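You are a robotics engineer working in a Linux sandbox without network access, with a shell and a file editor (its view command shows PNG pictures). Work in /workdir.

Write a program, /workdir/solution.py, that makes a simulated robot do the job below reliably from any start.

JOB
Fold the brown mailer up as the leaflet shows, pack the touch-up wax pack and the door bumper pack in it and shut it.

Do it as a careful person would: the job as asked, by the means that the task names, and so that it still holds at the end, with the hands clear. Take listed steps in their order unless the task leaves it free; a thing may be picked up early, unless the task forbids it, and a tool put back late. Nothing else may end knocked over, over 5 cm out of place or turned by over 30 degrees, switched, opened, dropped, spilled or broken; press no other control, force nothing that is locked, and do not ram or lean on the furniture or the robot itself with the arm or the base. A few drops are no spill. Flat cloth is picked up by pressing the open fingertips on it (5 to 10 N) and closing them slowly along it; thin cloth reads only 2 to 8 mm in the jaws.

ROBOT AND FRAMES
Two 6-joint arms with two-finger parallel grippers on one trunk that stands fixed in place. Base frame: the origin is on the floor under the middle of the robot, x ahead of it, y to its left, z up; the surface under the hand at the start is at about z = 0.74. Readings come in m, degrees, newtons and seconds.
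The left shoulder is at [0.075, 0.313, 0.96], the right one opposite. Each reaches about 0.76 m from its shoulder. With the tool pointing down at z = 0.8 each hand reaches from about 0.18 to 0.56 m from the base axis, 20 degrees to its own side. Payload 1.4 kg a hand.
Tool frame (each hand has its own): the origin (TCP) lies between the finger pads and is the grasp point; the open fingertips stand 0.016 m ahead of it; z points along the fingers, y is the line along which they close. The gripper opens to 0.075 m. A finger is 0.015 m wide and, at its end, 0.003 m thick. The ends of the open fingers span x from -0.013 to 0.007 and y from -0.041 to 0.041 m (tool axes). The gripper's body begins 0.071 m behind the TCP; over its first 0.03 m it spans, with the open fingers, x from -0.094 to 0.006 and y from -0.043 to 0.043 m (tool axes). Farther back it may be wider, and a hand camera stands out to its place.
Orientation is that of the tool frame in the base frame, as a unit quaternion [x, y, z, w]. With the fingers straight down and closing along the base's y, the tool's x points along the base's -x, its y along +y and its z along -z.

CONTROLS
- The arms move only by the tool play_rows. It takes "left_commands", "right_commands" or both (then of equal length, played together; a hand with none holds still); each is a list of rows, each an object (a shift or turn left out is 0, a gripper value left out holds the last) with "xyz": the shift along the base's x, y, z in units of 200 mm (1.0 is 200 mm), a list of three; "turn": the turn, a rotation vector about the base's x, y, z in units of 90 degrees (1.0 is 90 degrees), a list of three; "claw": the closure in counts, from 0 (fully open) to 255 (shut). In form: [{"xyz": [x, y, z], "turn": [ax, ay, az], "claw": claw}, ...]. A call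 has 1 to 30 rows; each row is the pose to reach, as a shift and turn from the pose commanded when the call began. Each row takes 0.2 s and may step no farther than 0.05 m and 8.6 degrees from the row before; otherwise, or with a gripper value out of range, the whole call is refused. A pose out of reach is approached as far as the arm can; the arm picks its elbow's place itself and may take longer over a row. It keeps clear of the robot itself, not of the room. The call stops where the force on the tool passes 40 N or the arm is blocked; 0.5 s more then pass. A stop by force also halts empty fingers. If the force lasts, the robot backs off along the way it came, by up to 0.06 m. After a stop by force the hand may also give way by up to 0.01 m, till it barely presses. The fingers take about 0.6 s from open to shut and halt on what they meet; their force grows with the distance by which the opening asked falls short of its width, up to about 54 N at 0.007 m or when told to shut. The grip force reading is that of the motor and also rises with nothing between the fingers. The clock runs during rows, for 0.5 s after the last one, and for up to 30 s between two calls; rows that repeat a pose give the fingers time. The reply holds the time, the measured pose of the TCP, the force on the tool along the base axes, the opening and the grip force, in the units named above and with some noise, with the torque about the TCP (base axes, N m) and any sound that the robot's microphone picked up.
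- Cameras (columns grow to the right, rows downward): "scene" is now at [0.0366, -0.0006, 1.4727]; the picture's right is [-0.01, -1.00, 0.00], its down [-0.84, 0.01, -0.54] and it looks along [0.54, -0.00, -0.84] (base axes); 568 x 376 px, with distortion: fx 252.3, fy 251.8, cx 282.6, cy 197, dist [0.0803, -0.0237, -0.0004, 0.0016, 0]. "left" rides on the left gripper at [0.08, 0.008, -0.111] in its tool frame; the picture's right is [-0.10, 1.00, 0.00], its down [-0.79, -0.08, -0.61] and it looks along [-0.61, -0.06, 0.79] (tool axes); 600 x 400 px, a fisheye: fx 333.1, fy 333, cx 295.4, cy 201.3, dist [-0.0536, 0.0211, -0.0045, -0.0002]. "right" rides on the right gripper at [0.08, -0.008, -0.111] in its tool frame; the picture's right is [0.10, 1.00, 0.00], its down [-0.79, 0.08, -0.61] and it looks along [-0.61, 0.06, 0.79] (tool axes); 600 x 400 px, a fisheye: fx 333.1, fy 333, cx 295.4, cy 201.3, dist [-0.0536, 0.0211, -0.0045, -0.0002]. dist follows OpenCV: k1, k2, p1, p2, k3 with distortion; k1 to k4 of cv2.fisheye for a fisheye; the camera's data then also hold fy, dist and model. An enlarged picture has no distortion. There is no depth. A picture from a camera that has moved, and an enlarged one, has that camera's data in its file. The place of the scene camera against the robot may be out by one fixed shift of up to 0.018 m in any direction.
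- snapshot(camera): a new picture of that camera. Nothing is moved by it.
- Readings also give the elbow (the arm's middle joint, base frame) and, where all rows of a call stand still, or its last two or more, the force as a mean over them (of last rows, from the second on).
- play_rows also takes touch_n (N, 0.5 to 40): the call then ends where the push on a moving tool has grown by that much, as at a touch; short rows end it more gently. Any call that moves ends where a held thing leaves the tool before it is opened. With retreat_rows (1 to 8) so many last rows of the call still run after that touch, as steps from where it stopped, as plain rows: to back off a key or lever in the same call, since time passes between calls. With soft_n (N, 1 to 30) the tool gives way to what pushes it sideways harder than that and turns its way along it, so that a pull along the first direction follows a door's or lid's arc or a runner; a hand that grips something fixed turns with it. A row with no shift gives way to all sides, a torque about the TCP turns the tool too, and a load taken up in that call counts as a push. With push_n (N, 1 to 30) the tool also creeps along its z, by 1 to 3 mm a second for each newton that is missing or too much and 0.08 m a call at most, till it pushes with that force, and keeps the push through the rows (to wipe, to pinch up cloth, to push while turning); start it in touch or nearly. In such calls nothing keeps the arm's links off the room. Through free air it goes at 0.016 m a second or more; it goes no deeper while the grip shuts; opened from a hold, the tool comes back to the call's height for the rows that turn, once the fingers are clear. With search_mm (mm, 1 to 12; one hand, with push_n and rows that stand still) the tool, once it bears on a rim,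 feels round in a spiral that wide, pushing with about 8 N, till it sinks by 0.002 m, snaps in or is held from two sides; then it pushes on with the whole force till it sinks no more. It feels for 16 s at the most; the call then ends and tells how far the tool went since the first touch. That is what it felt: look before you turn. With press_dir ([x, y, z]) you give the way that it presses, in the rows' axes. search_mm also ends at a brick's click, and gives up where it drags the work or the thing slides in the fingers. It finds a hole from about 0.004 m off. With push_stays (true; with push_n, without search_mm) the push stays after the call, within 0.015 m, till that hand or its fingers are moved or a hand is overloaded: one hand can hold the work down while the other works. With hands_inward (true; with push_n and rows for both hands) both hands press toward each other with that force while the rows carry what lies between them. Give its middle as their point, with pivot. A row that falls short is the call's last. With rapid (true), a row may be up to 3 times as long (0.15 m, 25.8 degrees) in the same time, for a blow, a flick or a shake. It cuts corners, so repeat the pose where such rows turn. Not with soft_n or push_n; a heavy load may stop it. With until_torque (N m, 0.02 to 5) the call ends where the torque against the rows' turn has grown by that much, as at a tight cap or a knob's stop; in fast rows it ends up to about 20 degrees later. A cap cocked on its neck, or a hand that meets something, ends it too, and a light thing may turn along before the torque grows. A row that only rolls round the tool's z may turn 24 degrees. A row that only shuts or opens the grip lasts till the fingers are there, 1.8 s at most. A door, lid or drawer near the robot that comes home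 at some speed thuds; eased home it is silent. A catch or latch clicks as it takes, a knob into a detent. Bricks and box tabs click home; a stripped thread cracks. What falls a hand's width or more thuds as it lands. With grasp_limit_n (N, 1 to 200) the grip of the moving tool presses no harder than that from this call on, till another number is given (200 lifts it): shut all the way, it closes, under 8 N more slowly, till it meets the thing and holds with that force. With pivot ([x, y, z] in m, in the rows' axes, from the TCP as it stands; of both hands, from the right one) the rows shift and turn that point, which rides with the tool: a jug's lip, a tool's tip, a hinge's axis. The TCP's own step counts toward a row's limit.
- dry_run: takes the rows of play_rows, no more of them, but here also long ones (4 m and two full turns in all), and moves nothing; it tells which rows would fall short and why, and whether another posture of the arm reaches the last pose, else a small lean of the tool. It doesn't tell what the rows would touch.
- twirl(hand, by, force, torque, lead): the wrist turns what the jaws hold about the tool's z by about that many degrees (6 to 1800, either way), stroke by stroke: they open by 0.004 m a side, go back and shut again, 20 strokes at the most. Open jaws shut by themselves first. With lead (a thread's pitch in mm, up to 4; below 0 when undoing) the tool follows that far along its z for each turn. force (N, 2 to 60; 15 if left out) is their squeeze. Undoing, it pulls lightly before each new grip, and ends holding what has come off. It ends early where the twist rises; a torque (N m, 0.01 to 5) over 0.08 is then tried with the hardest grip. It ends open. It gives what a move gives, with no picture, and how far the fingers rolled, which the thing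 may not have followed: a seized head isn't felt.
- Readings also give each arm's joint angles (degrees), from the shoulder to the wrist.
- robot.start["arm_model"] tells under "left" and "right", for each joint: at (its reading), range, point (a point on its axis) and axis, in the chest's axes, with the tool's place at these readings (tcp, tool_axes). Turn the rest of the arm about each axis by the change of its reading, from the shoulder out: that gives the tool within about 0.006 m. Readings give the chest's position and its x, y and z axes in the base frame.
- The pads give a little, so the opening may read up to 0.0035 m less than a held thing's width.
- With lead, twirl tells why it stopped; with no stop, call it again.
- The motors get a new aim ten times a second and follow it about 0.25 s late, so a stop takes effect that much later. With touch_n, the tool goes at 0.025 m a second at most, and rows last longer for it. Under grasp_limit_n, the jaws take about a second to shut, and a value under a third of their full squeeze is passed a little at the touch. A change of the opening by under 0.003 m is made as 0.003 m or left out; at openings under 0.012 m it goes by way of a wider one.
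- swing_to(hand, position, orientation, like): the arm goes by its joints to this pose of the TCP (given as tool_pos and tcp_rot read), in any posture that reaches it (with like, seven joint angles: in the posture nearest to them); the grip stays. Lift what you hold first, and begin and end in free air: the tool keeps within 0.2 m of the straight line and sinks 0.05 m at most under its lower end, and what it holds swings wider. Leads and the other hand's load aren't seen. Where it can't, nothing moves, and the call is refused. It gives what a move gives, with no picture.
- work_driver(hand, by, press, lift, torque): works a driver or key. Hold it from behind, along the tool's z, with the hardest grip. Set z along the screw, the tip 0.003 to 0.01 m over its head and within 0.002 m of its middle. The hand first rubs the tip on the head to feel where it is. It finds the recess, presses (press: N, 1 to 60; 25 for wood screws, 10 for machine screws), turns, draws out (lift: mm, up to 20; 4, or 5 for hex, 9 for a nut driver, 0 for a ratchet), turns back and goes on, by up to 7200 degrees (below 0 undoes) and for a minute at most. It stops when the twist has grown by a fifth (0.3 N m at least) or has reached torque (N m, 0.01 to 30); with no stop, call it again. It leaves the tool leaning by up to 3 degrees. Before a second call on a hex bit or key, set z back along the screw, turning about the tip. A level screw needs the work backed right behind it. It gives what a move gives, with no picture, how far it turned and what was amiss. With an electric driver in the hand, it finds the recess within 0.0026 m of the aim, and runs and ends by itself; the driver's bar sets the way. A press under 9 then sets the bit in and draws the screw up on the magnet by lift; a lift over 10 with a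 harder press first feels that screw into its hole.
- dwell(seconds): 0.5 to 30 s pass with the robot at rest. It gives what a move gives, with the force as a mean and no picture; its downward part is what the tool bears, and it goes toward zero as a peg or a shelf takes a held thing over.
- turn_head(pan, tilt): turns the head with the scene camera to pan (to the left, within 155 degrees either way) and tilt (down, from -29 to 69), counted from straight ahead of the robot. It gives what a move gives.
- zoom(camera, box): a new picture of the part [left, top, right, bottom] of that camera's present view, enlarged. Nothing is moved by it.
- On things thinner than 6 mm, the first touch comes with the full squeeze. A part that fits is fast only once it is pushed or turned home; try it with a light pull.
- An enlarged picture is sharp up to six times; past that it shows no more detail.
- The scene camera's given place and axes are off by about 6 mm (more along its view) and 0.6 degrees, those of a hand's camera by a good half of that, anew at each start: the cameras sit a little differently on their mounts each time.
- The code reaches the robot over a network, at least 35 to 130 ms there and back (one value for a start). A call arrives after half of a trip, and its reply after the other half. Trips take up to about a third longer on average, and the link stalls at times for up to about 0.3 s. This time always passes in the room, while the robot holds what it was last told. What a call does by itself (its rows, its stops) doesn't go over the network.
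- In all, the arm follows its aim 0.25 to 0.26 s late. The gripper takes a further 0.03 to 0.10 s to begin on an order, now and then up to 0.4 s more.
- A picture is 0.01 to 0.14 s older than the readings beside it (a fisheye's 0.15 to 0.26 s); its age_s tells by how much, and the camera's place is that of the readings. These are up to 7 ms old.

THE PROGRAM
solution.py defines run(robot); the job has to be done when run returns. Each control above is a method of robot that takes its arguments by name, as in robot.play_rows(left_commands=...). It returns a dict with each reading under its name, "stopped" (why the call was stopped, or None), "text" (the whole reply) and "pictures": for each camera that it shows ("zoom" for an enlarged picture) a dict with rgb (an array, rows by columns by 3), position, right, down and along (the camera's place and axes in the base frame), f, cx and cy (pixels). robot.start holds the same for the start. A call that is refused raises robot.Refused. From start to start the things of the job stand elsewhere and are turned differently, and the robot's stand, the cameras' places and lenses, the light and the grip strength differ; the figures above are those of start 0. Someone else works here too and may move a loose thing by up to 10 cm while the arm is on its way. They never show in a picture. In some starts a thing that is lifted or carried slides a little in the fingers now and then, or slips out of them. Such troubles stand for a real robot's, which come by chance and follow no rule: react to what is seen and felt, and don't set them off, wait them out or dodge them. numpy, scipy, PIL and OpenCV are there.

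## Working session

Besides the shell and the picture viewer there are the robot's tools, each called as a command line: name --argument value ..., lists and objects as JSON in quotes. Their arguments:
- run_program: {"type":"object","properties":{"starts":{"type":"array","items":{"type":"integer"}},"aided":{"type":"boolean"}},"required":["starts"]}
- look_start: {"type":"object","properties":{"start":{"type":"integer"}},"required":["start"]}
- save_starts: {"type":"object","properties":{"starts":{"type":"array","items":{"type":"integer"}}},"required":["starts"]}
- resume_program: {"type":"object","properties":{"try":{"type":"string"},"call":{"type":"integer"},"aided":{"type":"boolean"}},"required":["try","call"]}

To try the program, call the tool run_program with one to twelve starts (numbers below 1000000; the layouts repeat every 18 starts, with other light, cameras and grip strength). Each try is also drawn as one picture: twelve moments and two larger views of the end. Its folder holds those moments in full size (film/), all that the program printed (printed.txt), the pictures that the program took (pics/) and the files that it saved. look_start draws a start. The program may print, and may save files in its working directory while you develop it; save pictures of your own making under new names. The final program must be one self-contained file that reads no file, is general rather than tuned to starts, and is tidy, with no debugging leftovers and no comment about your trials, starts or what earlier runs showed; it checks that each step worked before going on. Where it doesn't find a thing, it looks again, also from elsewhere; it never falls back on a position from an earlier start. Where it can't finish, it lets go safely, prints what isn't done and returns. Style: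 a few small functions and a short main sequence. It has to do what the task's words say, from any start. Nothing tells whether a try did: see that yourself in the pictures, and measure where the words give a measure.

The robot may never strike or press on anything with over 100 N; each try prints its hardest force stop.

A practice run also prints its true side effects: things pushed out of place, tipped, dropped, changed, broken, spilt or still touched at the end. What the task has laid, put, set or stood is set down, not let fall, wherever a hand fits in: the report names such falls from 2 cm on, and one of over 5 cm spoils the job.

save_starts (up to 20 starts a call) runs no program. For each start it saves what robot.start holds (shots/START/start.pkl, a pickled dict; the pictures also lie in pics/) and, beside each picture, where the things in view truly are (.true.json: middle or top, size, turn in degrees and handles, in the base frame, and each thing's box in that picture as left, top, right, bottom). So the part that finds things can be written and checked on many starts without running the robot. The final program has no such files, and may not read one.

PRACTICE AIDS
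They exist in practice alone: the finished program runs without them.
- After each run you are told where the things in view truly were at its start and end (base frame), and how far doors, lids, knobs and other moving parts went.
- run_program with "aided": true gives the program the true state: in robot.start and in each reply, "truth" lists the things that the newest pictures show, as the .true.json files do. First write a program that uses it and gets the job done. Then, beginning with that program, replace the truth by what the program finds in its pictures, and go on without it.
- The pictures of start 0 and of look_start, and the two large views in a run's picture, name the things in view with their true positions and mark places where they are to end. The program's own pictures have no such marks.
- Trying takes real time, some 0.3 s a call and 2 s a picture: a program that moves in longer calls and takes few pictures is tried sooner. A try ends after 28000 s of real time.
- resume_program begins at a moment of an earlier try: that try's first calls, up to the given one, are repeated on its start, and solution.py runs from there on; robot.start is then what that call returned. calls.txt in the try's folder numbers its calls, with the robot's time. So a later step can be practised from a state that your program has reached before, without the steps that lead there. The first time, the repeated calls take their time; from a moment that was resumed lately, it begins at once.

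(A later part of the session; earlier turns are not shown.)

```bash
cd /workdir; cat src/f_fold.py src/h_shut.py src/i_main.py
```

```text
# ---------------------------------------------------------------- folding the box

def lift_lid(rig):
    """Takes the flat lid by its right wing and lifts it till the back wall stays ajar."""
    left, right, wing = *rig.arms, "right lid wing"

    def grip(angle, jaws=0, force=0):
        rig.shape["back wall"] = angle
        axes = spin(0, -angle, 0) @ posture(right, 38, 15 - 0.55 * angle)
        return rig.goal(on_flap(rig, wing, 52, 24, 172), axes, force * np.array([-sin(angle), 0, cos(angle)]), jaws)
    hold(rig, left, (175, 55), posture(left, 10, 15), (0, -2, -17))
    pry(rig, right, wing, 53.4, 190, posture(right, 10, 20), 7, 23)
    arc = [push_goal(rig, wing, angle, reach, along, CARD / 2, posture(right, lean, 18), 2.5, 40)
           for angle, reach, along, lean in ((5, 45, 190, 10), (20, 45, 190, 10), (35, 42, 188, 14), (50, 36, 182, 24))]
    rig.move({right: [*arc, grip(0, 12), *[grip(0)] * 4]}, 6, grasp_limit_n=15); show(rig, right, 'pinch'); peek(rig, 'pinch', (90, -60, 50), 170)
    let_go(rig, left)
    hold(rig, left, (-15, 62), posture(left, 38, roll=90), -13 * UP)
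    rig.move({right: [grip(angle, 0, 2) for angle in range(12, 97, 12)]}, 8)
    rig.call("dwell", seconds=5); show(rig, right, 'lifted'); peek(rig, 'lifted', (90, -60, 50), 170)
    rig.move({right: [grip(80), grip(65), grip(58), grip(58, 30)]}, 8, grasp_limit_n=200)
    draw_back(rig, right)
    let_go(rig, left)


def bend_back_wall(rig):
    """Gets behind the lid and pushes the back wall over."""
    left, right, ajar = *rig.arms, rig.shape["back wall"]

    def behind(angle, gap, lean, v=-52, force=1):
        return push_goal(rig, "back wall", angle, 102, v, gap, posture(right, lean, 4), force)
    hold_side_flap(rig, left, -15)
    beside = behind(ajar, 55, 55, -175, 0)
    rig.move({right: [beside._replace(tip=beside.tip + (0, -20, 60)), beside]})
    rig.move({right: [behind(ajar, 55, 55, force=0)]}, 15); show(rig, right, 'under'); peek(rig, 'under', (90, -60, 50), 170)
    route = [behind(*stage) for stage in ((52, 28, 55), (70, 15, 55), (90, 7, 52), (110, 4, 45), (125, 3, 40), (135, 3, 35), (144, 3, 30))
             if stage[0] > ajar]
    overbend(rig, right, route, 1, 3)
    rig.move({right: [behind(70, 20, 55, force=0)]}, 10)
    draw_back(rig, right)
    let_go(rig, left)


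def crack_front_wall(rig):
    """Holds the front wall flat and tips the rest up by the right wing, till the crease between them stays ajar."""
    left, right, wing = *rig.arms, "right lid wing"
    crease, back, ajar = on_flap(rig, "front wall", 0, 0, 0), rig.shape["back wall"], min(rig.shape[wing], 35)

    def grip(tilt, jaws=0, force=0, bent=-3):
        rig.shape["back wall"] = back - 0.36 * tilt
        tipped, arm = spin(0, -tilt, 0), on_flap(rig, wing, bent, 26, 182) - crease
        axes = tipped @ spin(0, 90 - rig.shape["back wall"], 0) @ posture(right, 48, 0, 0.6 * bent, 90)
        return rig.goal(crease + tipped @ arm, axes, force * tipped @ unit(np.cross(arm, (0, 1, 0))), jaws)
    hold(rig, left, (-90, 25), posture(left, 44, 0, 30, 115), -15 * UP)
    enter(rig, right, grip(0, 60, 0, ajar))
    rig.move({right: [grip(0)] * 5}, 8, grasp_limit_n=15); show(rig, right, 'pinch'); peek(rig, 'pinch', (0, 0, 80), 220)
    rig.move({right: [grip(tilt, 0, 1.5) for tilt in range(10, 51, 10)]}, 8)
    rig.call("dwell", seconds=6); show(rig, right, 'tipped'); peek(rig, 'tipped', (0, 0, 80), 220)
    rig.move({right: [grip(38), grip(27)]}, 8)
    let_go(rig, left)
    draw_back(rig, left, 60); peek(rig, 'free', (0, 0, 80), 220)
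    rig.move({right: [grip(15), grip(0), grip(0, 40)]}, 8, grasp_limit_n=200)
    draw_back(rig, right)


def bend_front_wall(rig):
    left, right, ajar = *rig.arms, rig.shape["front wall"]

    def behind(angle, force=1):
        return rim_goal(rig, "front wall", angle, 62.4, 20, posture(right, -33 + angle / 12, 37, -90), force)
    hold(rig, left, (22, 64), posture(left, 45, 0, 3, 92), -22 * UP)
    under = behind(ajar - 4, 0)
    rig.move({right: [under._replace(tip=under.tip + (-12, 0, 80))]})
    rig.move({right: [under._replace(tip=under.tip + (-12, 0, 0)), under]}, 6); show(rig, right, 'under')
    overbend(rig, right, [behind(angle) for angle in range(35, 146, 11) if angle > ajar], 2, 8)
    draw_back(rig, right)
    let_go(rig, left)


def swing_flap(rig, arm, name, along, posture_at, most):
    """Pushes a small flap of an upright panel from behind till it is well past square."""
    route = [push_goal(rig, name, angle, 42, along, 4, posture_at(angle), 1)
             for angle in np.r_[np.linspace(rig.shape[name] - 18, 70, 5), 90, 110, 130, 146]]
    enter(rig, arm, route[0]._replace(force=0 * UP), 60); show(rig, arm, 'entered')
    overbend(rig, arm, route[1:], 0.5, most)
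    draw_back(rig, arm)


def fold_ears(rig, arm):
    """Folds the ears on an arm's side in, while the other arm holds the side flap across from them."""
    def from_behind(angle):
        return posture(arm, 59, 0, np.clip(0.3 * angle - 9, 0, 34), 25 - angle / 6)
    hold_side_flap(rig, rig.other(arm), -8)
    for end, along, posture_at in ("back", 73, from_behind), ("front", -71, lambda _: posture(arm, 47, roll=90)):
        if rig.shape[f"{arm.side} {end} ear"] < 76:
            swing_flap(rig, arm, f"{arm.side} {end} ear", along, posture_at, 3)
    let_go(rig, rig.other(arm))


def side_panels(arm):
    return [f"{arm.side} {part}" for part in ("outer wall", "wall top", "inner wall")]


def raise_side(rig, arm):
    """Pries the end of a side flap up and lifts it till the outer wall stays half up."""
    outer, top, inner = side_panels(arm)

    def rim(raised, curled, lean):
        rig.shape.update({outer: raised, top: curled / 2})
        return rim_goal(rig, inner, curled / 2, 60.6, 0, posture(arm, lean, 10), 1)
    hold_floor(rig, rig.other(arm))
    pry(rig, arm, top, 67.4, 0, posture(arm, 10, 10), 5, 38); peek(rig, 'pried', (0, arm.sign * 120, 30), 170)
    overbend(rig, arm, [rim(*stage) for stage in ((3, 22, 20), (15, 28, 30), (30, 33, 30), (45, 37, 30), (60, 40, 30), (75, 42, 30))], 1, 4)
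    draw_back(rig, arm)
    let_go(rig, rig.other(arm))


def press_ears(rig, arm):
    """Presses on the top edges of both ears on an arm's side and draws them together, which stands their walls upright."""
    def on_ears(height, jaws, press=0):
        return rig.goal((2.7, arm.sign * inboard, height), posture(arm, 51, 0, 3 - rig.shape["yaw"], -90), -press * UP, jaws)
    inboard = 76 + np.mean([30 * cos(rig.shape[f"{arm.side} {end} ear"]) for end in ("front", "back")])
    rig.move({arm: [on_ears(135, OPEN)]})
    rig.move({arm: [on_ears(76, OPEN), on_ears(65, OPEN), on_ears(65, OPEN, 17)]}, 6); show(rig, arm, 'on ears'); peek(rig, 'on ears', (0, 0, 60), 150)
    rig.move({arm: between(arm.goal, on_ears(54.5, 31, 18), 9)}); show(rig, arm, 'drawn'); peek(rig, '', (0, 0, 60), 150)
    rig.move({arm: [on_ears(55, 34.5, 16)] * 2}); show(rig, arm, 'eased'); peek(rig, '', (0, 0, 60), 150)


def inner_wall_goal(rig, arm, raised, curled, lean, jaws=60, reach=41, gap=3.5, force=1):
    """A goal with one finger's pad on the inner wall and the other finger behind the outer wall."""
    outer, top, inner = side_panels(arm)
    rig.shape.update({outer: raised, top: curled / 2})
    along, pitch = (np.interp(curled, (60, 100), ends) for ends in ((5, 19), (42, 49)))
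    return push_goal(rig, inner, curled / 2, reach, along, gap, posture(arm, lean, pitch), force, -jaws)


def level_inner_wall(rig, arm):
    """Stands the outer wall upright by pushing the inner wall over till it lies level above the box."""
    raised, top, inner = (rig.shape[name] for name in side_panels(arm))
    raised, curled = min(raised, 55), min(top + inner, 112)
    stages = (55, 35, 35), (69, 45, 32), (78, 58, 29), (81, 75, 26), (81, 93, 23)
    if curled > 75:
        stages = [(angle, 112, 100 - angle, 54) for angle in (65, 75, 85, 90)]
    hold_floor(rig, rig.other(arm))
    enter(rig, arm, inner_wall_goal(rig, arm, raised, curled, 35, gap=18, force=0), 60)
    push_along(rig, arm, [inner_wall_goal(rig, arm, *stage) for stage in stages], 1.5, 6); peek(rig, 'level', (0, arm.sign * 40, 60), 150)
    let_go(rig, rig.other(arm))


def click_tabs(rig, arm):
    """Sinks astride the double wall till the palm presses on its top, and pinches it till the tabs click into their slots.

    A firm pinch brings the tabs over the slots but holds the inner wall up, so the jaws shut and open by turns.
    """
    def astride(height, press, jaws, twist=0):
        tip = 26, arm.sign * (89.5 + 44 * sin(twist)), height
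        return rig.goal(tip, posture(arm, -twist, 50), -press * UP, jaws)._replace(lever=PALM)
    closing = [inner_wall_goal(rig, arm, 90, *stage, 2, 0) for stage in ((156, -11, 32, 36), (170, -6, 17, 35))]
    rig.move({arm: closing[:1]}, 4)
    rig.move({arm: [closing[1], astride(31, 0, 13), astride(20, 11, 14)]}, 2); show(rig, arm, 'down'); peek(rig, '', (0, arm.sign * 40, 60), 150)
    height = np.clip(rig.place_of(arm)[2], 19, 25)
    for twist in 9, 11, 13, 13:
        for stage in (10, 14, -4), (10, 0, -4), (17, 0, twist), (18, 14, 4):
            if not rig.clicks:
                rig.move({arm: [astride(height, *stage)] * 3}, 4); show(rig, arm, '%s g%.0f' % (stage, arm.squeeze)); peek(rig, '', (0, arm.sign * 40, 60), 150)


def roll_side(rig, arm):
    """Rolls the inner wall down with one finger while the other backs the outer wall, and locks it."""
    trapped = rig.shape[f"{arm.side} wall top"] + rig.shape[f"{arm.side} inner wall"] > 160 or arm is rig.left
    level_inner_wall(rig, arm)
    if not trapped:
        press_ears(rig, rig.left)
    rolling = [inner_wall_goal(rig, arm, 90, *stage, 38, 2, 3) for stage in ((100, 20, 52), (118, 11, 47), (140, 0, 37))]
    rig.clicks = 0
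    with suppress(Trouble):
        rig.move({arm: [goal._replace(force=goal.force * UP) for goal in rolling]}, 4, grasp_limit_n=200); show(rig, arm, 'rolled'); peek(rig, '', (0, arm.sign * 40, 60), 150)
        click_tabs(rig, arm)
    let_go(rig, arm, lift=10)
    if not rig.clicks:
        unrolling = [*rolling[::-1], inner_wall_goal(rig, arm, 70, 100, 35, OPEN)]
        rig.move({arm: [goal._replace(force=0 * UP) for goal in unrolling]}, 6); peek(rig, 'unrolled', (0, arm.sign * 40, 60), 150)
    rig.move({arm: [arm.goal._replace(tip=arm.goal.tip + 80 * UP)]}, 15)
    if not trapped:
        let_go(rig, rig.left)
    if rig.clicks:
        return {f"{arm.side} tabs": True, **dict(zip(side_panels(arm), (90, 80, 100))), "front wall": 88, "back wall": 86}


# ---------------------------------------------------------------- shutting the box

def carry_box(rig, target):
    """Pinches the front wall and slides the box to the target x, y and yaw."""
    def grip(jaws=0):
        return rig.goal(on_flap(rig, "front wall", 90, 42, -22), posture(rig.right, 38, 0, 0, 90), jaws=jaws)
    start, route = rig.shape, []
    enter(rig, rig.right, grip(32))
    rig.move({rig.right: [grip()] * 6}, grasp_limit_n=30)
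    for part in np.linspace(0, 1, 5):
        rig.shape = {**start, **{name: start[name] + part * (target[name] - start[name]) for name in target}}
        route.append(grip())
    rig.move({rig.right: route}, 8)
    let_go(rig, rig.right)


def tuck_grip(rig, arm, angle=0, press=0, jaws=0):
    """A goal with the fingers on either side of the tuck flap, bent to an angle."""
    axes = spin(0, -angle, 0) @ posture(arm, 42, 0, 0, 90)
    return rig.goal(on_flap(rig, "tuck flap", angle, 30, arm.sign * 24), axes, press * np.array([0.15 * sin(angle), 0, -1]), jaws)


def hold_tuck(rig, arm):
    enter(rig, arm, tuck_grip(rig, arm, jaws=45))
    rig.move({arm: [tuck_grip(rig, arm)] * 6}, grasp_limit_n=30)
    rig.move({arm: [tuck_grip(rig, arm, 0, 7)]}, 8); show(rig, arm, 'tuck held')


def fold_wing(rig, arm):
    hold_tuck(rig, rig.other(arm))
    swing_flap(rig, arm, f"{arm.side} lid wing", 185, lambda _: posture(arm, 55, 0, 10, 110), 4)
    let_go(rig, rig.other(arm))


def fold_tuck(rig, arm):
    hold_tuck(rig, arm)
    rig.move({arm: [tuck_grip(rig, arm, angle, 6) for angle in np.linspace(13, 80, 6)]}, 8); show(rig, arm, 'twisted')
    rig.call("dwell", seconds=8); peek(rig, 'twisted', (30, 0, 120), 200)
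    rig.move({arm: [tuck_grip(rig, arm, angle, press) for angle, press in ((62, 3), (48, 0))]}, 8)
    let_go(rig, arm)


def corner_goal(rig, point, toward, pitch, jaws, lid, along, across):
    """A goal that puts one open finger of the right hand at a point and pushes along the lid and across it."""
    axes = spin(0, -pitch, 0) @ posture(rig.right, 42 - pitch / 2, 0, 0, 90)
    force = spin(0, -lid, 0) @ (-across, 0, -along)
    return pad_goal(rig, point + spin(0, -pitch, 0) @ (0, 0, 3.5), axes, (toward, 0, 0), force, jaws)


def astride(rig, lid, tuck, along=0, across=0, gap=0):
    """A goal with one fingertip on the tuck flap and the other on the lid."""
    rig.shape["lid"] = lid
    front, rear = on_flap(rig, "tuck flap", tuck, 37, 0, 2.5 + gap), on_flap(rig, "lid", lid, 74, 0, 2.5)
    pitch = max(6, np.degrees(np.arctan2(*(rear - front)[[2, 0]])) - 5)
    return corner_goal(rig, front, 1, pitch, min(64, np.linalg.norm(rear - front)), lid, along, across)


def on_lid(rig, lid, pitch, jaws, along, across):
    return corner_goal(rig, on_flap(rig, "lid", lid, 74, 0, 2.5), -1, pitch, jaws, lid, along, across)


def shut_lid(rig):
    """Takes the corner of lid and tuck flap between the fingers and steers it in, while the other hand backs the box."""
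    def steer(goals, lead):
        rig.move({right: [goal._replace(tip=goal.tip + lead) for goal in goals],
                  left: [backing._replace(force=-0.5 * goal.force * (1, 1, 0)) for goal in goals]}, 12)
        show(rig, right, 'steer'); peek(rig, '', (0, 0, 90), 190)
        return np.clip(lead + 0.7 * (goals[-1].tip - right.true_pose()[0]), -15, 15)
    left, right = rig.arms
    lid, rest = rig.shape["lid"], rig.shape["tuck flap"]
    backing = rig.goal((63, 2, 46), posture(left, 58, 0, -26, 10))
    rig.move({left: [backing._replace(tip=backing.tip + (-20, 150, 90))]})
    rig.move({left: [backing._replace(tip=backing.tip + (9, 0, 0)), backing]}, 12)
    enter(rig, right, astride(rig, lid, rest, gap=6), 50)
    stages = (max(lid, 20), rest + 3, 0.5, 0.4), (38, rest + 10, 1.2, 0.5), (46, rest + 22, 2.4, 0.2), (48, 92, 4.6, -0.2)
    lead = steer([astride(rig, *stage) for stage in stages], np.zeros(3))
    for stage in (50, 105, 5, 0.4), (53, 111, 5, 1), (59, 112, 5, 1.2), (65, 111, 5, 1.4), (71, 109, 4.5, 1.6):
        lead = steer([astride(rig, *stage)], lead)
    for stage in (74, 28, 48, 3, 2.4), (77, 14, 54, 0, 3), (84, 10, 56, 0, 3), (92, 10, 56, 0, 7):
        lead = 0.6 * lead
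        steer([on_lid(rig, *stage)], lead)
    rig.call("dwell", seconds=10)
    rig.move({right: [Goal(right.true_pose()[0] + rise * UP, right.goal.axes) for rise in (3, 60)]}, 8)
    draw_back(rig, left)


# ---------------------------------------------------------------- the job

TRIES = 4
Stand = namedtuple("Stand", "x y yaw slack")
FOR_TIPPING = Stand(408, 0, -10, (10, 25, 4.5))
FOR_FRONT_WALL = Stand(413, 0, -4, (11, 25, 9))
FOR_EARS = Stand(402, 0, -3, (14, 25, 6))
FOR_SIDES = Stand(410, 0, -3, (14, 30, 5))
FOR_FLAPS = Stand(384, 0, 0, (12, 25, 6))
FOR_SHUTTING = Stand(370, 10, 15, (10, 20, 5))


def back_off(rig):
    """Lets go of whatever the hands hold or press, setting a pack down first."""
    for arm in sorted(rig.arms, key=lambda arm: -arm.true_pose()[0][2]):
        for _ in range(3):
            with suppress(Trouble):
                for pack in PACKS:
                    if holds(arm, pack):
                        draw_back(rig, arm)
                        lay_aside(rig, arm, pack)
                if arm.true_pose()[0][2] < TABLE + 200 or abs(arm.true_pose()[0][1]) < 300:
                    let_go(rig, arm)
                break


def attempt(rig, action, *arguments):
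    """Runs an action, which may use the shape as it likes, and backs off if it fails."""
    before = dict(rig.shape)
    try:
        mark(rig, action, arguments)
        return action(rig, *arguments)
    except Trouble as trouble:
        print(f"{action.__name__}: {trouble}"); log('TROUBLE', trouble)
        back_off(rig)
    finally:
        rig.shape = before


def bring_to(rig, stand):
    """Moves the mailer till it is near the x, y and yaw at which the next step is in reach."""
    target = dict(zip(("x", "y", "yaw"), stand))
    for _ in range(2 * TRIES):
        misses = np.array([target[name] - rig.shape[name] for name in target])
        if (abs(misses) < stand.slack).all():
            return
        attempt(rig, carry_box if rig.shape["front wall"] > 60 else slide, target)
        ways = [dict(zip(target, stand[:3] - short * misses)) for short in (0.1, 0.4, 1)]
        survey(rig, ways, slip=12)
    raise Trouble("the mailer won't be moved into reach")


def fold(rig, action, arms, stand, creases, failures=()):
    """Repeats an action till its creases are seen bent far enough. Each crease has its least and its usual angle."""
    for tries in range(TRIES + 1):
        if all(rig.shape[name] >= least for name, (least, _) in creases.items()):
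            return
        if tries < TRIES:
            bring_to(rig, stand)
            certain = attempt(rig, action, *arms)
            if certain:
                survey(rig, [certain])
            else:
                survey(rig, [{name: usual for name, (_, usual) in creases.items()}, *failures, {}], [name for name in creases if name in PANELS])
    raise Trouble(f"the {[*creases][0]} stays unfolded")


def clear_table(rig):
    """Moves the packs that lie where the side flaps will be."""
    for pack in PACKS:
        for _ in range(TRIES):
            place = find_pack(rig, pack)
            if abs(place.middle[1]) - (pack.length * abs(sin(place.yaw)) + pack.width * abs(cos(place.yaw))) / 2 > 265:
                break
            attempt(rig, clear_pack, pack, place)
            survey(rig)


def fold_box(rig):
    lying = placed_marks(rig.shape, rig.overview.camera.origin).points[:, 0]
    if not hasattr(rig, 'near'): rig.near = np.clip(max(min(lying.max() - 270, 350), lying.min() + 65), 295, 362), 0, 0
    near = Stand(*rig.near, (12, 25, 5))
    fold(rig, lift_lid, (), near, {"back wall": (22, 37), "right lid wing": (-9, 30)}, [{"right lid wing": 20}])
    fold(rig, bend_back_wall, (), near, {"back wall": (62, 79), "right lid wing": (-9, 30)})
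    fold(rig, crack_front_wall, (), FOR_TIPPING, {"front wall": (17, 25), "back wall": (0, 75), "right lid wing": (-9, 13)})
    fold(rig, bend_front_wall, (), FOR_FRONT_WALL, {"front wall": (68, 83)})
    for arm in rig.right, rig.left:
        ears = {f"{arm.side} front ear": (70, 90), f"{arm.side} back ear": (70, 85)}
        fold(rig, fold_ears, [arm], FOR_EARS, ears)
    for arm in rig.right, rig.left:
        outer, top, inner = side_panels(arm)
        fold(rig, raise_side, [arm], FOR_SIDES, {outer: (32, 46), top: (-9, 8)}, [{top: 20}])
        unlatched = [{outer: a, top: b, inner: c, "front wall": 84, "back wall": 84} for a, b, c in ((90, 70, 109), (54, 48, 64), (51, 45, 5))]
        fold(rig, roll_side, [arm], FOR_SIDES, {f"{arm.side} tabs": (True, False)}, unlatched)


def fill_box(rig):
    for layer, pack in enumerate(PACKS):
        if pack.name in rig.packed: continue
        level = CARD + layer * PACK_HEIGHT
        for _ in range(TRIES + 1):
            bring_to(rig, FOR_FLAPS)
            attempt(rig, stow_pack, pack, level)
            survey(rig)
            if lies_in_box(rig, pack, level):
                rig.packed.append(pack.name)
                break
        else:
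            raise Trouble(f"the {pack.name} is not in the box")


def shut_box(rig):
    if rig.shape['tuck flap'] < 35:
      for arm in rig.arms:
        fold(rig, fold_wing, [arm], FOR_FLAPS, {f"{arm.side} lid wing": (85, 90)})
    fold(rig, fold_tuck, [rig.right], FOR_FLAPS, {"tuck flap": (30, 46)})
    ajar = [{"lid": lid, "tuck flap": tuck} for lid, tuck in ((70, 103), (50, 64), (35, 64), (20, 64))]
    fold(rig, shut_lid, (), FOR_SHUTTING, {"lid": (86, 91), "tuck flap": (0, 88)}, ajar)


def run(robot):
    rig = Rig(robot)
    try:
        calibrate(rig)
        clear_table(rig)
        fold_box(rig)
        fill_box(rig)
        shut_box(rig)
        print("The mailer is folded, packed and shut.")
    except Trouble as trouble:
        print(f"The job is not done: {trouble}.")
        back_off(rig)
```

```bash
cd /workdir; cat src/g_pack.py src/d_calib.py
```

```text
# ---------------------------------------------------------------- the packs

Pack = namedtuple("Pack", "name length width green")
Place = namedtuple("Place", "middle yaw misfit")
PACKS = Pack("touch-up wax pack", 110, 45, True), Pack("door bumper pack", 85, 52, False)
PACK_HEIGHT = 18.0


def fit_pack(pack, cells, eye, level):
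    """The place at which a pack lying on that level best casts the outline of these cells."""
    ways = np.array([(cos(angle), sin(angle)) for angle in range(0, 360, 10)])
    extents, fits = (cells @ ways.T).max(0), []
    middle = np.array([*(cells.max(0) + cells.min(0)) / 2, TABLE + level + PACK_HEIGHT / 2])
    box = (np.mgrid[:2, :2, :2].reshape(3, 8).T - 0.5) * (pack.length, pack.width, PACK_HEIGHT)
    for yaw in range(0, 180, 2):
        rays = middle + box @ spin(0, 0, yaw).T - eye
        outline = (eye + rays * (middle[2] - eye[2]) / rays[:, 2:])[:, :2]
        shift, misfit = np.linalg.lstsq(ways, extents - (outline @ ways.T).max(0), rcond=None)[:2]
        fits.append(Place(middle + (*shift, 0), yaw, np.sqrt(misfit[0] / len(ways))))
    return min(fits, key=lambda fit: fit.misfit)


def packs_in(view, pack, worst, level=0):
    """The places where a picture seems to show the pack, known by its colour and size; the likeliest first."""
    colours, shown = top_view(view, level + PACK_HEIGHT / 2)
    red, green, blue = np.moveaxis(colours, -1, 0)
    tinted = shown & (np.maximum(green, blue) - red > 0.2) & ((green > blue) == pack.green)
    count, blobs = cv2.connectedComponents(cv2.dilate(np.uint8(tinted), np.ones((5, 5))))
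    patches = [np.argwhere(tinted & (blobs == blob)) * TABLE_CELL + TABLE_CORNER for blob in range(1, count)]
    fits = [fit_pack(pack, cells, view.camera.origin, level) for cells in patches if len(cells) > 60]
    log('  pack_in', pack.name, [tuple(fit) for fit in fits])
    return sorted((fit for fit in fits if fit.misfit < worst), key=lambda fit: fit.misfit)


def hand_view(rig, arm):
    view = View(rig.call("snapshot", camera=arm.side)["pictures"][arm.side])
    tip, axes = arm.true_pose()
    view.camera = Camera(tip + axes @ arm.mount.origin, axes @ arm.mount.axes)
    return view


def find_pack(rig, pack):
    """Looks for a pack on either half of the table and closely at what may be it; then with the hands' cameras."""
    for sign in 1, -1:
        half = scene_view(rig, [(x, sign * y, TABLE) for x in (230, 700) for y in (-60, 540)], 0)
        for rough in packs_in(half, pack, 40)[:3]:
            for place in packs_in(scene_view(rig, [rough.middle + (0, y, 0) for y in (-130, 130)], 0), pack, 7):
                return place
    for arm in rig.arms:
        for x, y in (300, 330), (400, 430), (470, 300):
            rig.move({arm: [Goal(np.array([x, arm.sign * y, 920.0]), DOWN, jaws=OPEN)]})
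            for place in packs_in(hand_view(rig, arm), pack, 15):
                return place
        park(rig, arm)
    raise Trouble(f"the {pack.name} is not to be seen")


def grasp_axes(arm, place):
    """Tool axes that close across a pack, tilted along it no more than the reach asks for; and that tilt."""
    for tilt in range(0, 45, 5):
        for roll in sorted((-arm.sign * place.yaw + turns * 180 for turns in (-1, 0, 1)), key=lambda roll: abs(roll - 25))[:2]:
            axes = posture(arm, roll=roll)
            axes = axes @ spin(0, tilt * np.sign(axes[:, 0] @ (place.middle - arm.pivots[1])), 0)
            if arm.reaches(place.middle, axes):
                return axes, tilt
    raise Trouble("a pack lies out of reach")


def nearer_arm(rig, place):
    return rig.left if place.middle[1] > rig.shape["y"] else rig.right


def holds(arm, pack):
    return arm.jaws == 0 and abs(arm.width - pack.width + 1) < 6


def pick_pack(rig, arm, pack, place):
    """Takes a pack across its width, after a close look; returns the tool's tilt."""
    for _ in range(4):
        axes, tilt = grasp_axes(arm, place)
        rig.move({arm: [Goal(place.middle - 75 * axes[:, 2], axes, jaws=OPEN)]})
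        expected, place = place, next(iter(packs_in(hand_view(rig, arm), pack, 25)), None)
        if not place or np.linalg.norm(place.middle - expected.middle) > 130:
            raise Trouble(f"the {pack.name} is no longer there")
        if place.misfit < 7 and np.linalg.norm(place.middle - expected.middle) < 25 and abs(sin(place.yaw - expected.yaw)) < 0.3:
            break
    else:
        raise Trouble(f"the {pack.name} can't be made out")
    axes, tilt = grasp_axes(arm, place)
    rig.move({arm: [Goal(place.middle + rise * UP, axes, -push * UP) for rise, push in ((30, 0), (0, 0), (-13, 3))]}, 8)
    show(rig, arm, 'table')
    rig.move({arm: [Goal(arm.goal.tip * (1, 1, 0) + (arm.true_pose()[0][2] + 6) * UP, axes)] * 3}, 8)
    rig.move({arm: [arm.goal._replace(jaws=0)] * 6}, grasp_limit_n=12); show(rig, arm, 'closed g%.0f' % arm.squeeze)
    carry_pack(rig, arm, pack, [arm.goal._replace(tip=arm.goal.tip + 16 * UP)], 10)
    return tilt


def carry_pack(rig, arm, pack, route, pace):
    rig.move({arm: route}, pace); show(rig, arm, 'carried g%.0f' % arm.squeeze)
    if not holds(arm, pack):
        raise Trouble(f"the {pack.name} is not in the fingers")


def release_pack(rig, arm, pack):
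    rig.move({arm: [arm.goal._replace(force=0 * UP, jaws=pack.width + 8)] * 4}, grasp_limit_n=200)


def lay_aside(rig, arm, pack):
    """Sets the pack in the hand down on a spot in easy reach and clear of the card."""
    def merit(spot):
        clearance = np.linalg.norm(card - spot, axis=1).min()
        return 100 * arm.reaches(spot, held.axes) + min(clearance, 90) - 0.2 * np.linalg.norm(spot[:2] - (420, arm.sign * 370))
    card, held = placed_marks(rig.shape, rig.overview.camera.origin).points, arm.goal
    spot = max((np.array([x, arm.sign * y, TABLE]) for x in (380, 420, 460) for y in (370, 410, 450)), key=merit)
    carry_pack(rig, arm, pack, [Goal(spot + (held.tip[2] - TABLE) * UP, held.axes)], 15)
    rig.move({arm: [Goal(spot + 12 * UP, held.axes), Goal(spot + 4 * UP, held.axes, -2 * UP)]}, 6)
    release_pack(rig, arm, pack)
    draw_back(rig, arm)


def put_in_box(rig, arm, pack, level):
    """Lowers the pack between the lid and the front wall onto that level."""
    def inside(u, v, height, pitch, press=0, jaws=None):
        return rig.goal((u, arm.sign * v, height), posture(arm, 0, pitch, 0, 90), -press * UP, jaws)
    carry_pack(rig, arm, pack, [inside(-5, 260, 30, 16)], 20)
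    carry_pack(rig, arm, pack, [inside(-5, 200, 100, 16), inside(-5, 8, 100, 16)], 20); peek(rig, 'over', (0, 0, 60), 170)
    rig.move({arm: [inside(0, 8, 62, 15), inside(6, 8, level + 28, 12), inside(9, 8, level + 12, 10), inside(9, 8, level + 9, 10, 2)]}, 6)
    show(rig, arm, 'down'); peek(rig, 'down', (0, 0, 60), 170)
    release_pack(rig, arm, pack); show(rig, arm, 'open')
    rig.move({arm: [inside(5, 8, level + 35, 12), inside(-3, 8, 100, 16)]}, 8)
    rig.move({arm: [inside(-10, 200, 150, 16)]})


def clear_pack(rig, pack, place):
    arm = nearer_arm(rig, place)
    pick_pack(rig, arm, pack, place)
    lay_aside(rig, arm, pack)


def stow_pack(rig, pack, level):
    """Puts a pack in the box, or, if it lies too far off for an upright grasp, nearer by."""
    place = find_pack(rig, pack)
    arm = nearer_arm(rig, place)
    if pick_pack(rig, arm, pack, place) > 10:
        lay_aside(rig, arm, pack)
    else:
        put_in_box(rig, arm, pack, level)


def lies_in_box(rig, pack, level):
    for place in packs_in(shape_view(rig, [rig.shape], 0), pack, 9, level):
        u, v, _ = (place.middle - on_table(rig.shape, 0 * UP)) @ spin(0, 0, rig.shape["yaw"])
        log('  in box', u, v, place.yaw - rig.shape['yaw'])
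        return abs(u - 8) < 16 and abs(v) < 24
    return False


# ---------------------------------------------------------------- finding the mailer, and the hands against it

TABLE_CORNER, TABLE_CELL = np.array([60.0, -640.0]), 2.0
FINGER = np.array([(6.5, 23.5, -52), (6.5, 12, -25), (6.5, 5.7, -8), (6.5, 3.8, 6), (6, 2.3, 15), (6, -0.25, 15),
                   (-5.3, -0.25, 15), (-12.4, -0.25, 8), (-26, -0.25, -11), (-38, -0.25, -31)])


def scene_view(rig, points, margin=25):
    """An enlarged picture around the points, with the scene camera's known error taken out."""
    pixels = rig.overview.project(np.array(points, float))
    middle, size = (pixels.max(0) + pixels.min(0)) / 2, np.ptp(pixels, axis=0) + margin
    whole = np.array(rig.overview.colours.shape[1::-1])
    size = whole * min(1, max(size / whole))
    corner = np.clip(middle - size / 2, 0, whole - size)
    view = View(rig.call("zoom", camera="scene", box=[*map(int, corner), *map(int, corner + size)])["pictures"]["zoom"])
    view.camera = rig.overview.camera
    return view


def top_view(view, height=0):
    """The picture laid out on a level over the table: rows along x, columns along y."""
    cells = np.moveaxis(np.mgrid[:380, :640], 0, -1) * TABLE_CELL + TABLE_CORNER
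    pixels = view.project(np.dstack([cells, np.full(cells.shape[:2], TABLE + height)]))
    return view.sample(pixels), view.shows(pixels)


def band_pass(image):
    return cv2.GaussianBlur(image, (0, 0), 1.2) - cv2.GaussianBlur(image, (0, 0), 5)


def rough_blank(view):
    """The shape at which a drawing of the blank, darker than the table and creased, matches the picture."""
    colours, shown = top_view(view)
    warmth = cv2.blur(colours[..., 0] - colours[..., 2], (3, 3))
    brown = cv2.erode(np.uint8(shown & (warmth > 0.55 * np.median(warmth[shown]))), np.ones((9, 9)))
    image = cv2.copyMakeBorder(np.tanh(band_pass(colours.mean(-1)) / 0.02) * brown, *[160] * 4, cv2.BORDER_CONSTANT)
    guesses = []
    for yaw in range(-180, 180, 3):
        drawing = np.zeros((321, 321), np.float32)
        for panel in PANELS.values():
            corners = np.int32(16 * (160 + panel.outline @ spin(0, 0, yaw)[1::-1, :2].T / TABLE_CELL))
            cv2.fillPoly(drawing, [corners], -1, shift=4)
            cv2.polylines(drawing, [corners], True, -2, shift=4)
        _, score, _, cell = cv2.minMaxLoc(cv2.matchTemplate(image, band_pass(drawing), cv2.TM_CCORR))
        guesses.append((score, *TABLE_CORNER + TABLE_CELL * np.array(cell[::-1]), yaw))
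    _, x, y, yaw = max(guesses)
    return {**dict.fromkeys(PANELS, 0), "left tabs": False, "right tabs": False, "x": x, "y": y, "yaw": yaw}


def shape_model(view, shape, names):
    kinds = placed_marks(shape, view.camera.origin).kinds

    def model(values):
        return placed_marks({**shape, **dict(zip(names, values))}, view.camera.origin, kinds), view.camera
    return model, np.array([shape[name] for name in names], float)


def agreement(view, shape):
    """How much better than by chance the lines of a shape show in the picture, and how well they could."""
    middle, across, evidence, weight = card_evidence(view, placed_marks(shape, view.camera.origin), view.camera, 12)
    gaps = (middle[:, None] - middle) * 700 / view.picture["f"]
    crowd = (abs(np.einsum("ijk,ik->ij", gaps, across)) < 2.5) & (np.linalg.norm(gaps, axis=2) < 9) & (abs(across @ across.T) > 0.9)
    share = weight / (crowd @ weight + 1e-6)
    return share @ (nearest_peaks(evidence, 2.5)[1] - 0.5 * evidence.mean(1) - 0.3 * weight), share @ weight


def locked(shape, side):
    return shape[f"{side} tabs"]


def loose_creases(shape):
    """The creases that may have given a little, and by how much."""
    loose = {name: 2.5 for name in PANELS if 8 < shape[name] and not any(side in name and locked(shape, side) for side in SIDES)}
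    loose.update({f"{side} lid wing": 2.5 for side in SIDES if 8 < shape[f"{side} lid wing"] < 80})
    loose.update({name: 0.7 for name in ("front wall", "back wall") if all(locked(shape, side) for side in SIDES)})
    return {**loose, "lid": 1.5} if shape["back wall"] > 8 else loose


def nearest_shape(view, shape, slip, worked=()):
    """The shape fitted to the picture, for a mailer that may have slipped so far and had these creases worked."""
    spreads = {"x": slip, "y": slip, "yaw": slip / 3, **loose_creases(shape), **dict.fromkeys(worked, 5)}
    names, spread = [*spreads], np.array([*spreads.values()])
    model, expected = shape_model(view, shape, names)
    rough = search(view, model, expected, spread, int(np.clip(3.5 * slip * view.picture["f"] / 700, 30, 110)))
    model, _ = shape_model(view, {**shape, **dict(zip(names, rough))}, names)
    return {**shape, **dict(zip(names, refine(view, model, rough, spread, tolerances=(4, 3, 2, 2), expected=expected).values))}


def fit_shape(view, guesses, slip, worked=()):
    """The best shape near any of the guesses, with each worked crease tried through its whole swing."""
    def best_of(likeliest, *others):
        return max(likeliest, *others, likeliest, key=lambda shape: agreement(view, shape)[0] + 0.5 * (shape is likeliest))
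    best = best_of(*(nearest_shape(view, guess, slip, worked) for guess in guesses))
    for name in worked:
        angles = np.arange(-2, 93 if name == "lid" else 112, 2)
        scores = gaussian_filter1d([agreement(view, {**best, name: angle})[0] for angle in angles], 0.7)
        peaks = angles[(scores == maximum_filter1d(scores, 9)) & (scores >= scores.max() - 2) & (abs(angles - best[name]) > 4)]
        best = best_of(best, *(nearest_shape(view, {**best, name: angle}, 2, worked) for angle in peaks[:4]))
    return best


def park(rig, *arms):
    """Draws the arms aside, out of the scene camera's view of the mailer."""
    goals = {arm: Goal(np.array([270, arm.sign * 420, 950.0]), DOWN) for arm in arms or rig.arms}
    for pace in 30, 15:
        with suppress(Trouble):
            rig.move({arm: [goal] for arm, goal in goals.items()}, pace)
            break
    for arm, goal in goals.items():
        if arm.adrift:
            rig.swing(arm, goal)


def shape_view(rig, shapes, margin):
    points = np.vstack([placed_marks(shape, rig.overview.camera.origin).points for shape in shapes])
    return scene_view(rig, points, margin)


def survey(rig, outcomes=({},), worked=(), slip=7):
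    """Parks the arms and fits the mailer's shape to a new picture, from the likely changes; if need be all around."""
    def clarity(view, shape):
        rig.agree = getattr(rig, 'agree', []) + [np.divide(*agreement(view, shape))]
        return np.divide(*agreement(view, shape))
    park(rig)
    guesses = [{**rig.shape, **outcome} for outcome in outcomes]
    view = shape_view(rig, guesses, 25 + slip)
    shape = fit_shape(view, guesses, slip, worked)
    if clarity(view, shape) < 0.12:
        view = shape_view(rig, guesses, 90)
        around = [{**guess, "x": guess["x"] + x, "y": guess["y"] + y, "yaw": guess["yaw"] + yaw} for guess in guesses[:2]
                  for x in range(-100, 101, 50) for y in range(-100, 101, 50) for yaw in (-15, 0, 15) if np.hypot(x, y) < 120]
        place = max((nearest_shape(view, guess, 16) for guess in around), key=lambda shape: agreement(view, shape)[0])
        guesses = [{**guess, **{name: place[name] for name in ("x", "y", "yaw")}} for guess in guesses]
        view = shape_view(rig, guesses, 30)
        shape = fit_shape(view, guesses, 5, worked)
        if clarity(view, shape) < 0.05:
            raise Trouble("the mailer's shape can't be made out")
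    rig.shape = shape


def finger_marks():
    """The outline of the open fingers as the hand's camera sees it, in tool axes from the fingertips."""
    rows = []
    for sign in 1, -1:
        outline = (FINGER + (0, OPEN / 2, -TIP)) * (1, sign, 1)
        for a, b in zip(outline, outline[1:]):
            rows += [(a + part * (b - a), (b - a) / 7, sign * unit(np.cross(a - (80, 0, -127), b - a)), EDGE)
                     for part in (0.2, 0.5, 0.8)]
    return Marks(*map(np.array, zip(*rows)))


def find_mount(arm, views):
    """Where a hand's camera truly sits, in tool axes from the fingertips, by the fingers in its pictures."""
    mean = View({**views[-1].picture, "rgb": np.mean([view.picture["rgb"] for view in views], 0)})
    told = Camera((mean.camera.origin - arm.read_tip) @ arm.read_axes, arm.read_axes.T @ mean.camera.axes)
    marks, spread = finger_marks(), np.repeat([3.5, 0.35], 3)

    def model(change):
        return marks, shifted(told, change, told.origin)
    rough = search(mean, model, np.zeros(6), spread, 40, finger_evidence)
    return model(refine(mean, model, rough, spread, finger_evidence, (3, 2, 2, 1.5)).values)[1]


def sighting(rig, arm, joints, view, mount, wide):
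    """What a hand's picture tells: its pose error, how sure that is, and how the unknowns would explain it."""
    tip, axes, pivots, shafts = arm.chain(joints + arm.bend(joints))
    camera = Camera(tip + axes @ mount.origin, axes @ mount.axes)
    marks = placed_marks(rig.shape, camera.origin, MARKS.kinds)
    pixels = view.project(marks.points, camera)
    view.mask_strangers(pixels[view.shows(pixels)])

    def model(change):
        return marks, shifted(camera, change, tip)
    change = np.zeros(6)
    for spread, reach in [((9, 3.2), 80), ((3, 1.2), 30)] if wide else []:
        change = search(view, model, change, np.repeat(spread, 3), reach)
    fit = refine(view, model, change, np.repeat([8, 4], 3), tolerances=(4, 3, 2, 2))
    sureness = np.linalg.inv(2 * np.linalg.inv(fit.information) + np.diag(np.repeat([0.4, 0.08], 3) ** 2))
    slopes, first = np.zeros((6, 21)), 3 + 9 * rig.arms.index(arm)
    slopes[:2, :2] = -np.eye(2)
    slopes[:, 2] = [*np.radians([tip[1] - rig.shape["y"], rig.shape["x"] - tip[0]]), 0, 0, 0, -1]
    slopes[:, first:first + 6] = np.hstack([np.radians(np.cross(shafts, tip - pivots)), shafts]).T
    slopes[3:, first + 6:first + 9] = axes
    return fit.values, sureness, slopes


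def fit_hands(rig, shots, mounts):
    """Fits the mailer's place, the joints' offsets and the cameras' tilts to the pictures; the share that agree."""
    prior = np.diag(1 / np.array([12, 12, 1.5] + 2 * [1.5, 2.5, 2.5, 3, 2, 3, 0.3, 0.3, 0.3]) ** 2)
    total = np.zeros(21)
    for wide in True, False, False:
        errors, sureness, slopes = map(np.array, zip(*(sighting(rig, *shot, mounts[shot[0]], wide) for shot in shots)))
        trust = np.ones(len(shots))
        for scale in 400, 200, 100, 50, 30, 30, 30:
            weighted = np.einsum("n,nij,nik->njk", trust, slopes, sureness)
            step = np.linalg.solve(prior + (weighted @ slopes).sum(0), np.einsum("njk,nk", weighted, errors) - prior @ total)
            misses = errors - slopes @ step
            trust = 1 / (1 + (np.einsum("ni,nij,nj->n", misses, sureness, misses) / scale) ** 2)
        total += step
        rig.shape.update({name: rig.shape[name] + change for name, change in zip(("x", "y", "yaw"), step)})
        for arm, change in zip(rig.arms, step[3:].reshape(2, 9)):
            arm.offsets = arm.offsets + change[:6]
            mounts[arm] = shifted(mounts[arm], np.r_[0, 0, 0, change[6:]], np.zeros(3))
    return trust


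def take_shots(rig, arm):
    """Pictures of the blank from the postures in which the hand will work."""
    shots = []
    for x, y, height, lean, pitch, turn in ((380, 150, 110, 10, 0, 0), (430, 170, 80, 45, 0, 0), (340, 200, 90, 40, 0, 20),
                                            (340, 90, 80, 20, 0, 30), (330, 20, 100, 0, 10, 30), (410, 0, 80, 25, 0, 0),
                                            (440, 80, 120, 45, 15, 10), (370, 110, 75, 0, 20, -10),
                                            (400, 130, 90, 0, 40, -90), (310, 50, 80, -15, 25, -90)):
        tip = np.array([x, arm.sign * y, TABLE + height])
        rig.move({arm: [Goal(tip, posture(arm, lean, pitch, turn), jaws=OPEN)]})
        shots.append((arm, arm.joints, View(rig.call("snapshot", camera=arm.side)["pictures"][arm.side])))
    return shots, find_mount(arm, [view for _, _, view in shots])


def find_blank(rig, tilt):
    """Finds the flat blank with the head at a tilt; returns the picture."""
    rig.call("turn_head", pan=0, tilt=tilt)
    rig.overview = View(rig.call("snapshot", camera="scene")["pictures"]["scene"])
    guess = rough_blank(scene_view(rig, [(x, y, TABLE) for x in (150, 740) for y in (-330, 330)], 0))
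    view = shape_view(rig, [guess], 25)
    view.mask_strangers(view.project(placed_marks(guess, view.camera.origin).points))
    rig.shape = nearest_shape(view, guess, 6)
    return view


def fit_scene_camera(rig, view):
    """Corrects the scene camera's place so that it sees the blank where the hands do."""
    marks, pivot = placed_marks(rig.shape, view.camera.origin), np.array([rig.shape["x"], rig.shape["y"], TABLE])

    def model(change):
        return marks, shifted(view.camera, change, pivot)
    spread = np.array([15, 15, 15, 0.8, 0.8, 1.5])
    rig.overview.camera = model(refine(view, model, search(view, model, np.zeros(6), spread, 60), spread).values)[1]


def calibrate(rig):
    """Finds the blank, and by it the errors of the arms and cameras; again if it was moved meanwhile."""
    park(rig)
    for tilt in 62, 66, 58:
        view, shots, mounts = find_blank(rig, tilt), [], {}
        for arm in rig.arms:
            arm.offsets = np.zeros(6)
            more, mounts[arm] = take_shots(rig, arm)
            shots += more
            park(rig, arm)
        trust = fit_hands(rig, shots, mounts)
        fit_scene_camera(rig, view)
        for arm in rig.arms:
            arm.goal, arm.mount = Goal(*arm.true_pose(arm.aim)), mounts[arm]
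        before = rig.shape
        with suppress(Trouble):
            survey(rig)
            log('trust', np.sort(trust)[:8], 'moved', [rig.shape[k] - before[k] for k in ('x', 'y', 'yaw')], 'offs', rig.left.offsets, '|', rig.right.offsets)
            if np.median(trust) > 0.5 and max(abs(rig.shape[name] - before[name]) for name in ("x", "y", "yaw")) < 3:
                return
    raise Trouble("the flat mailer is not to be made out")
```

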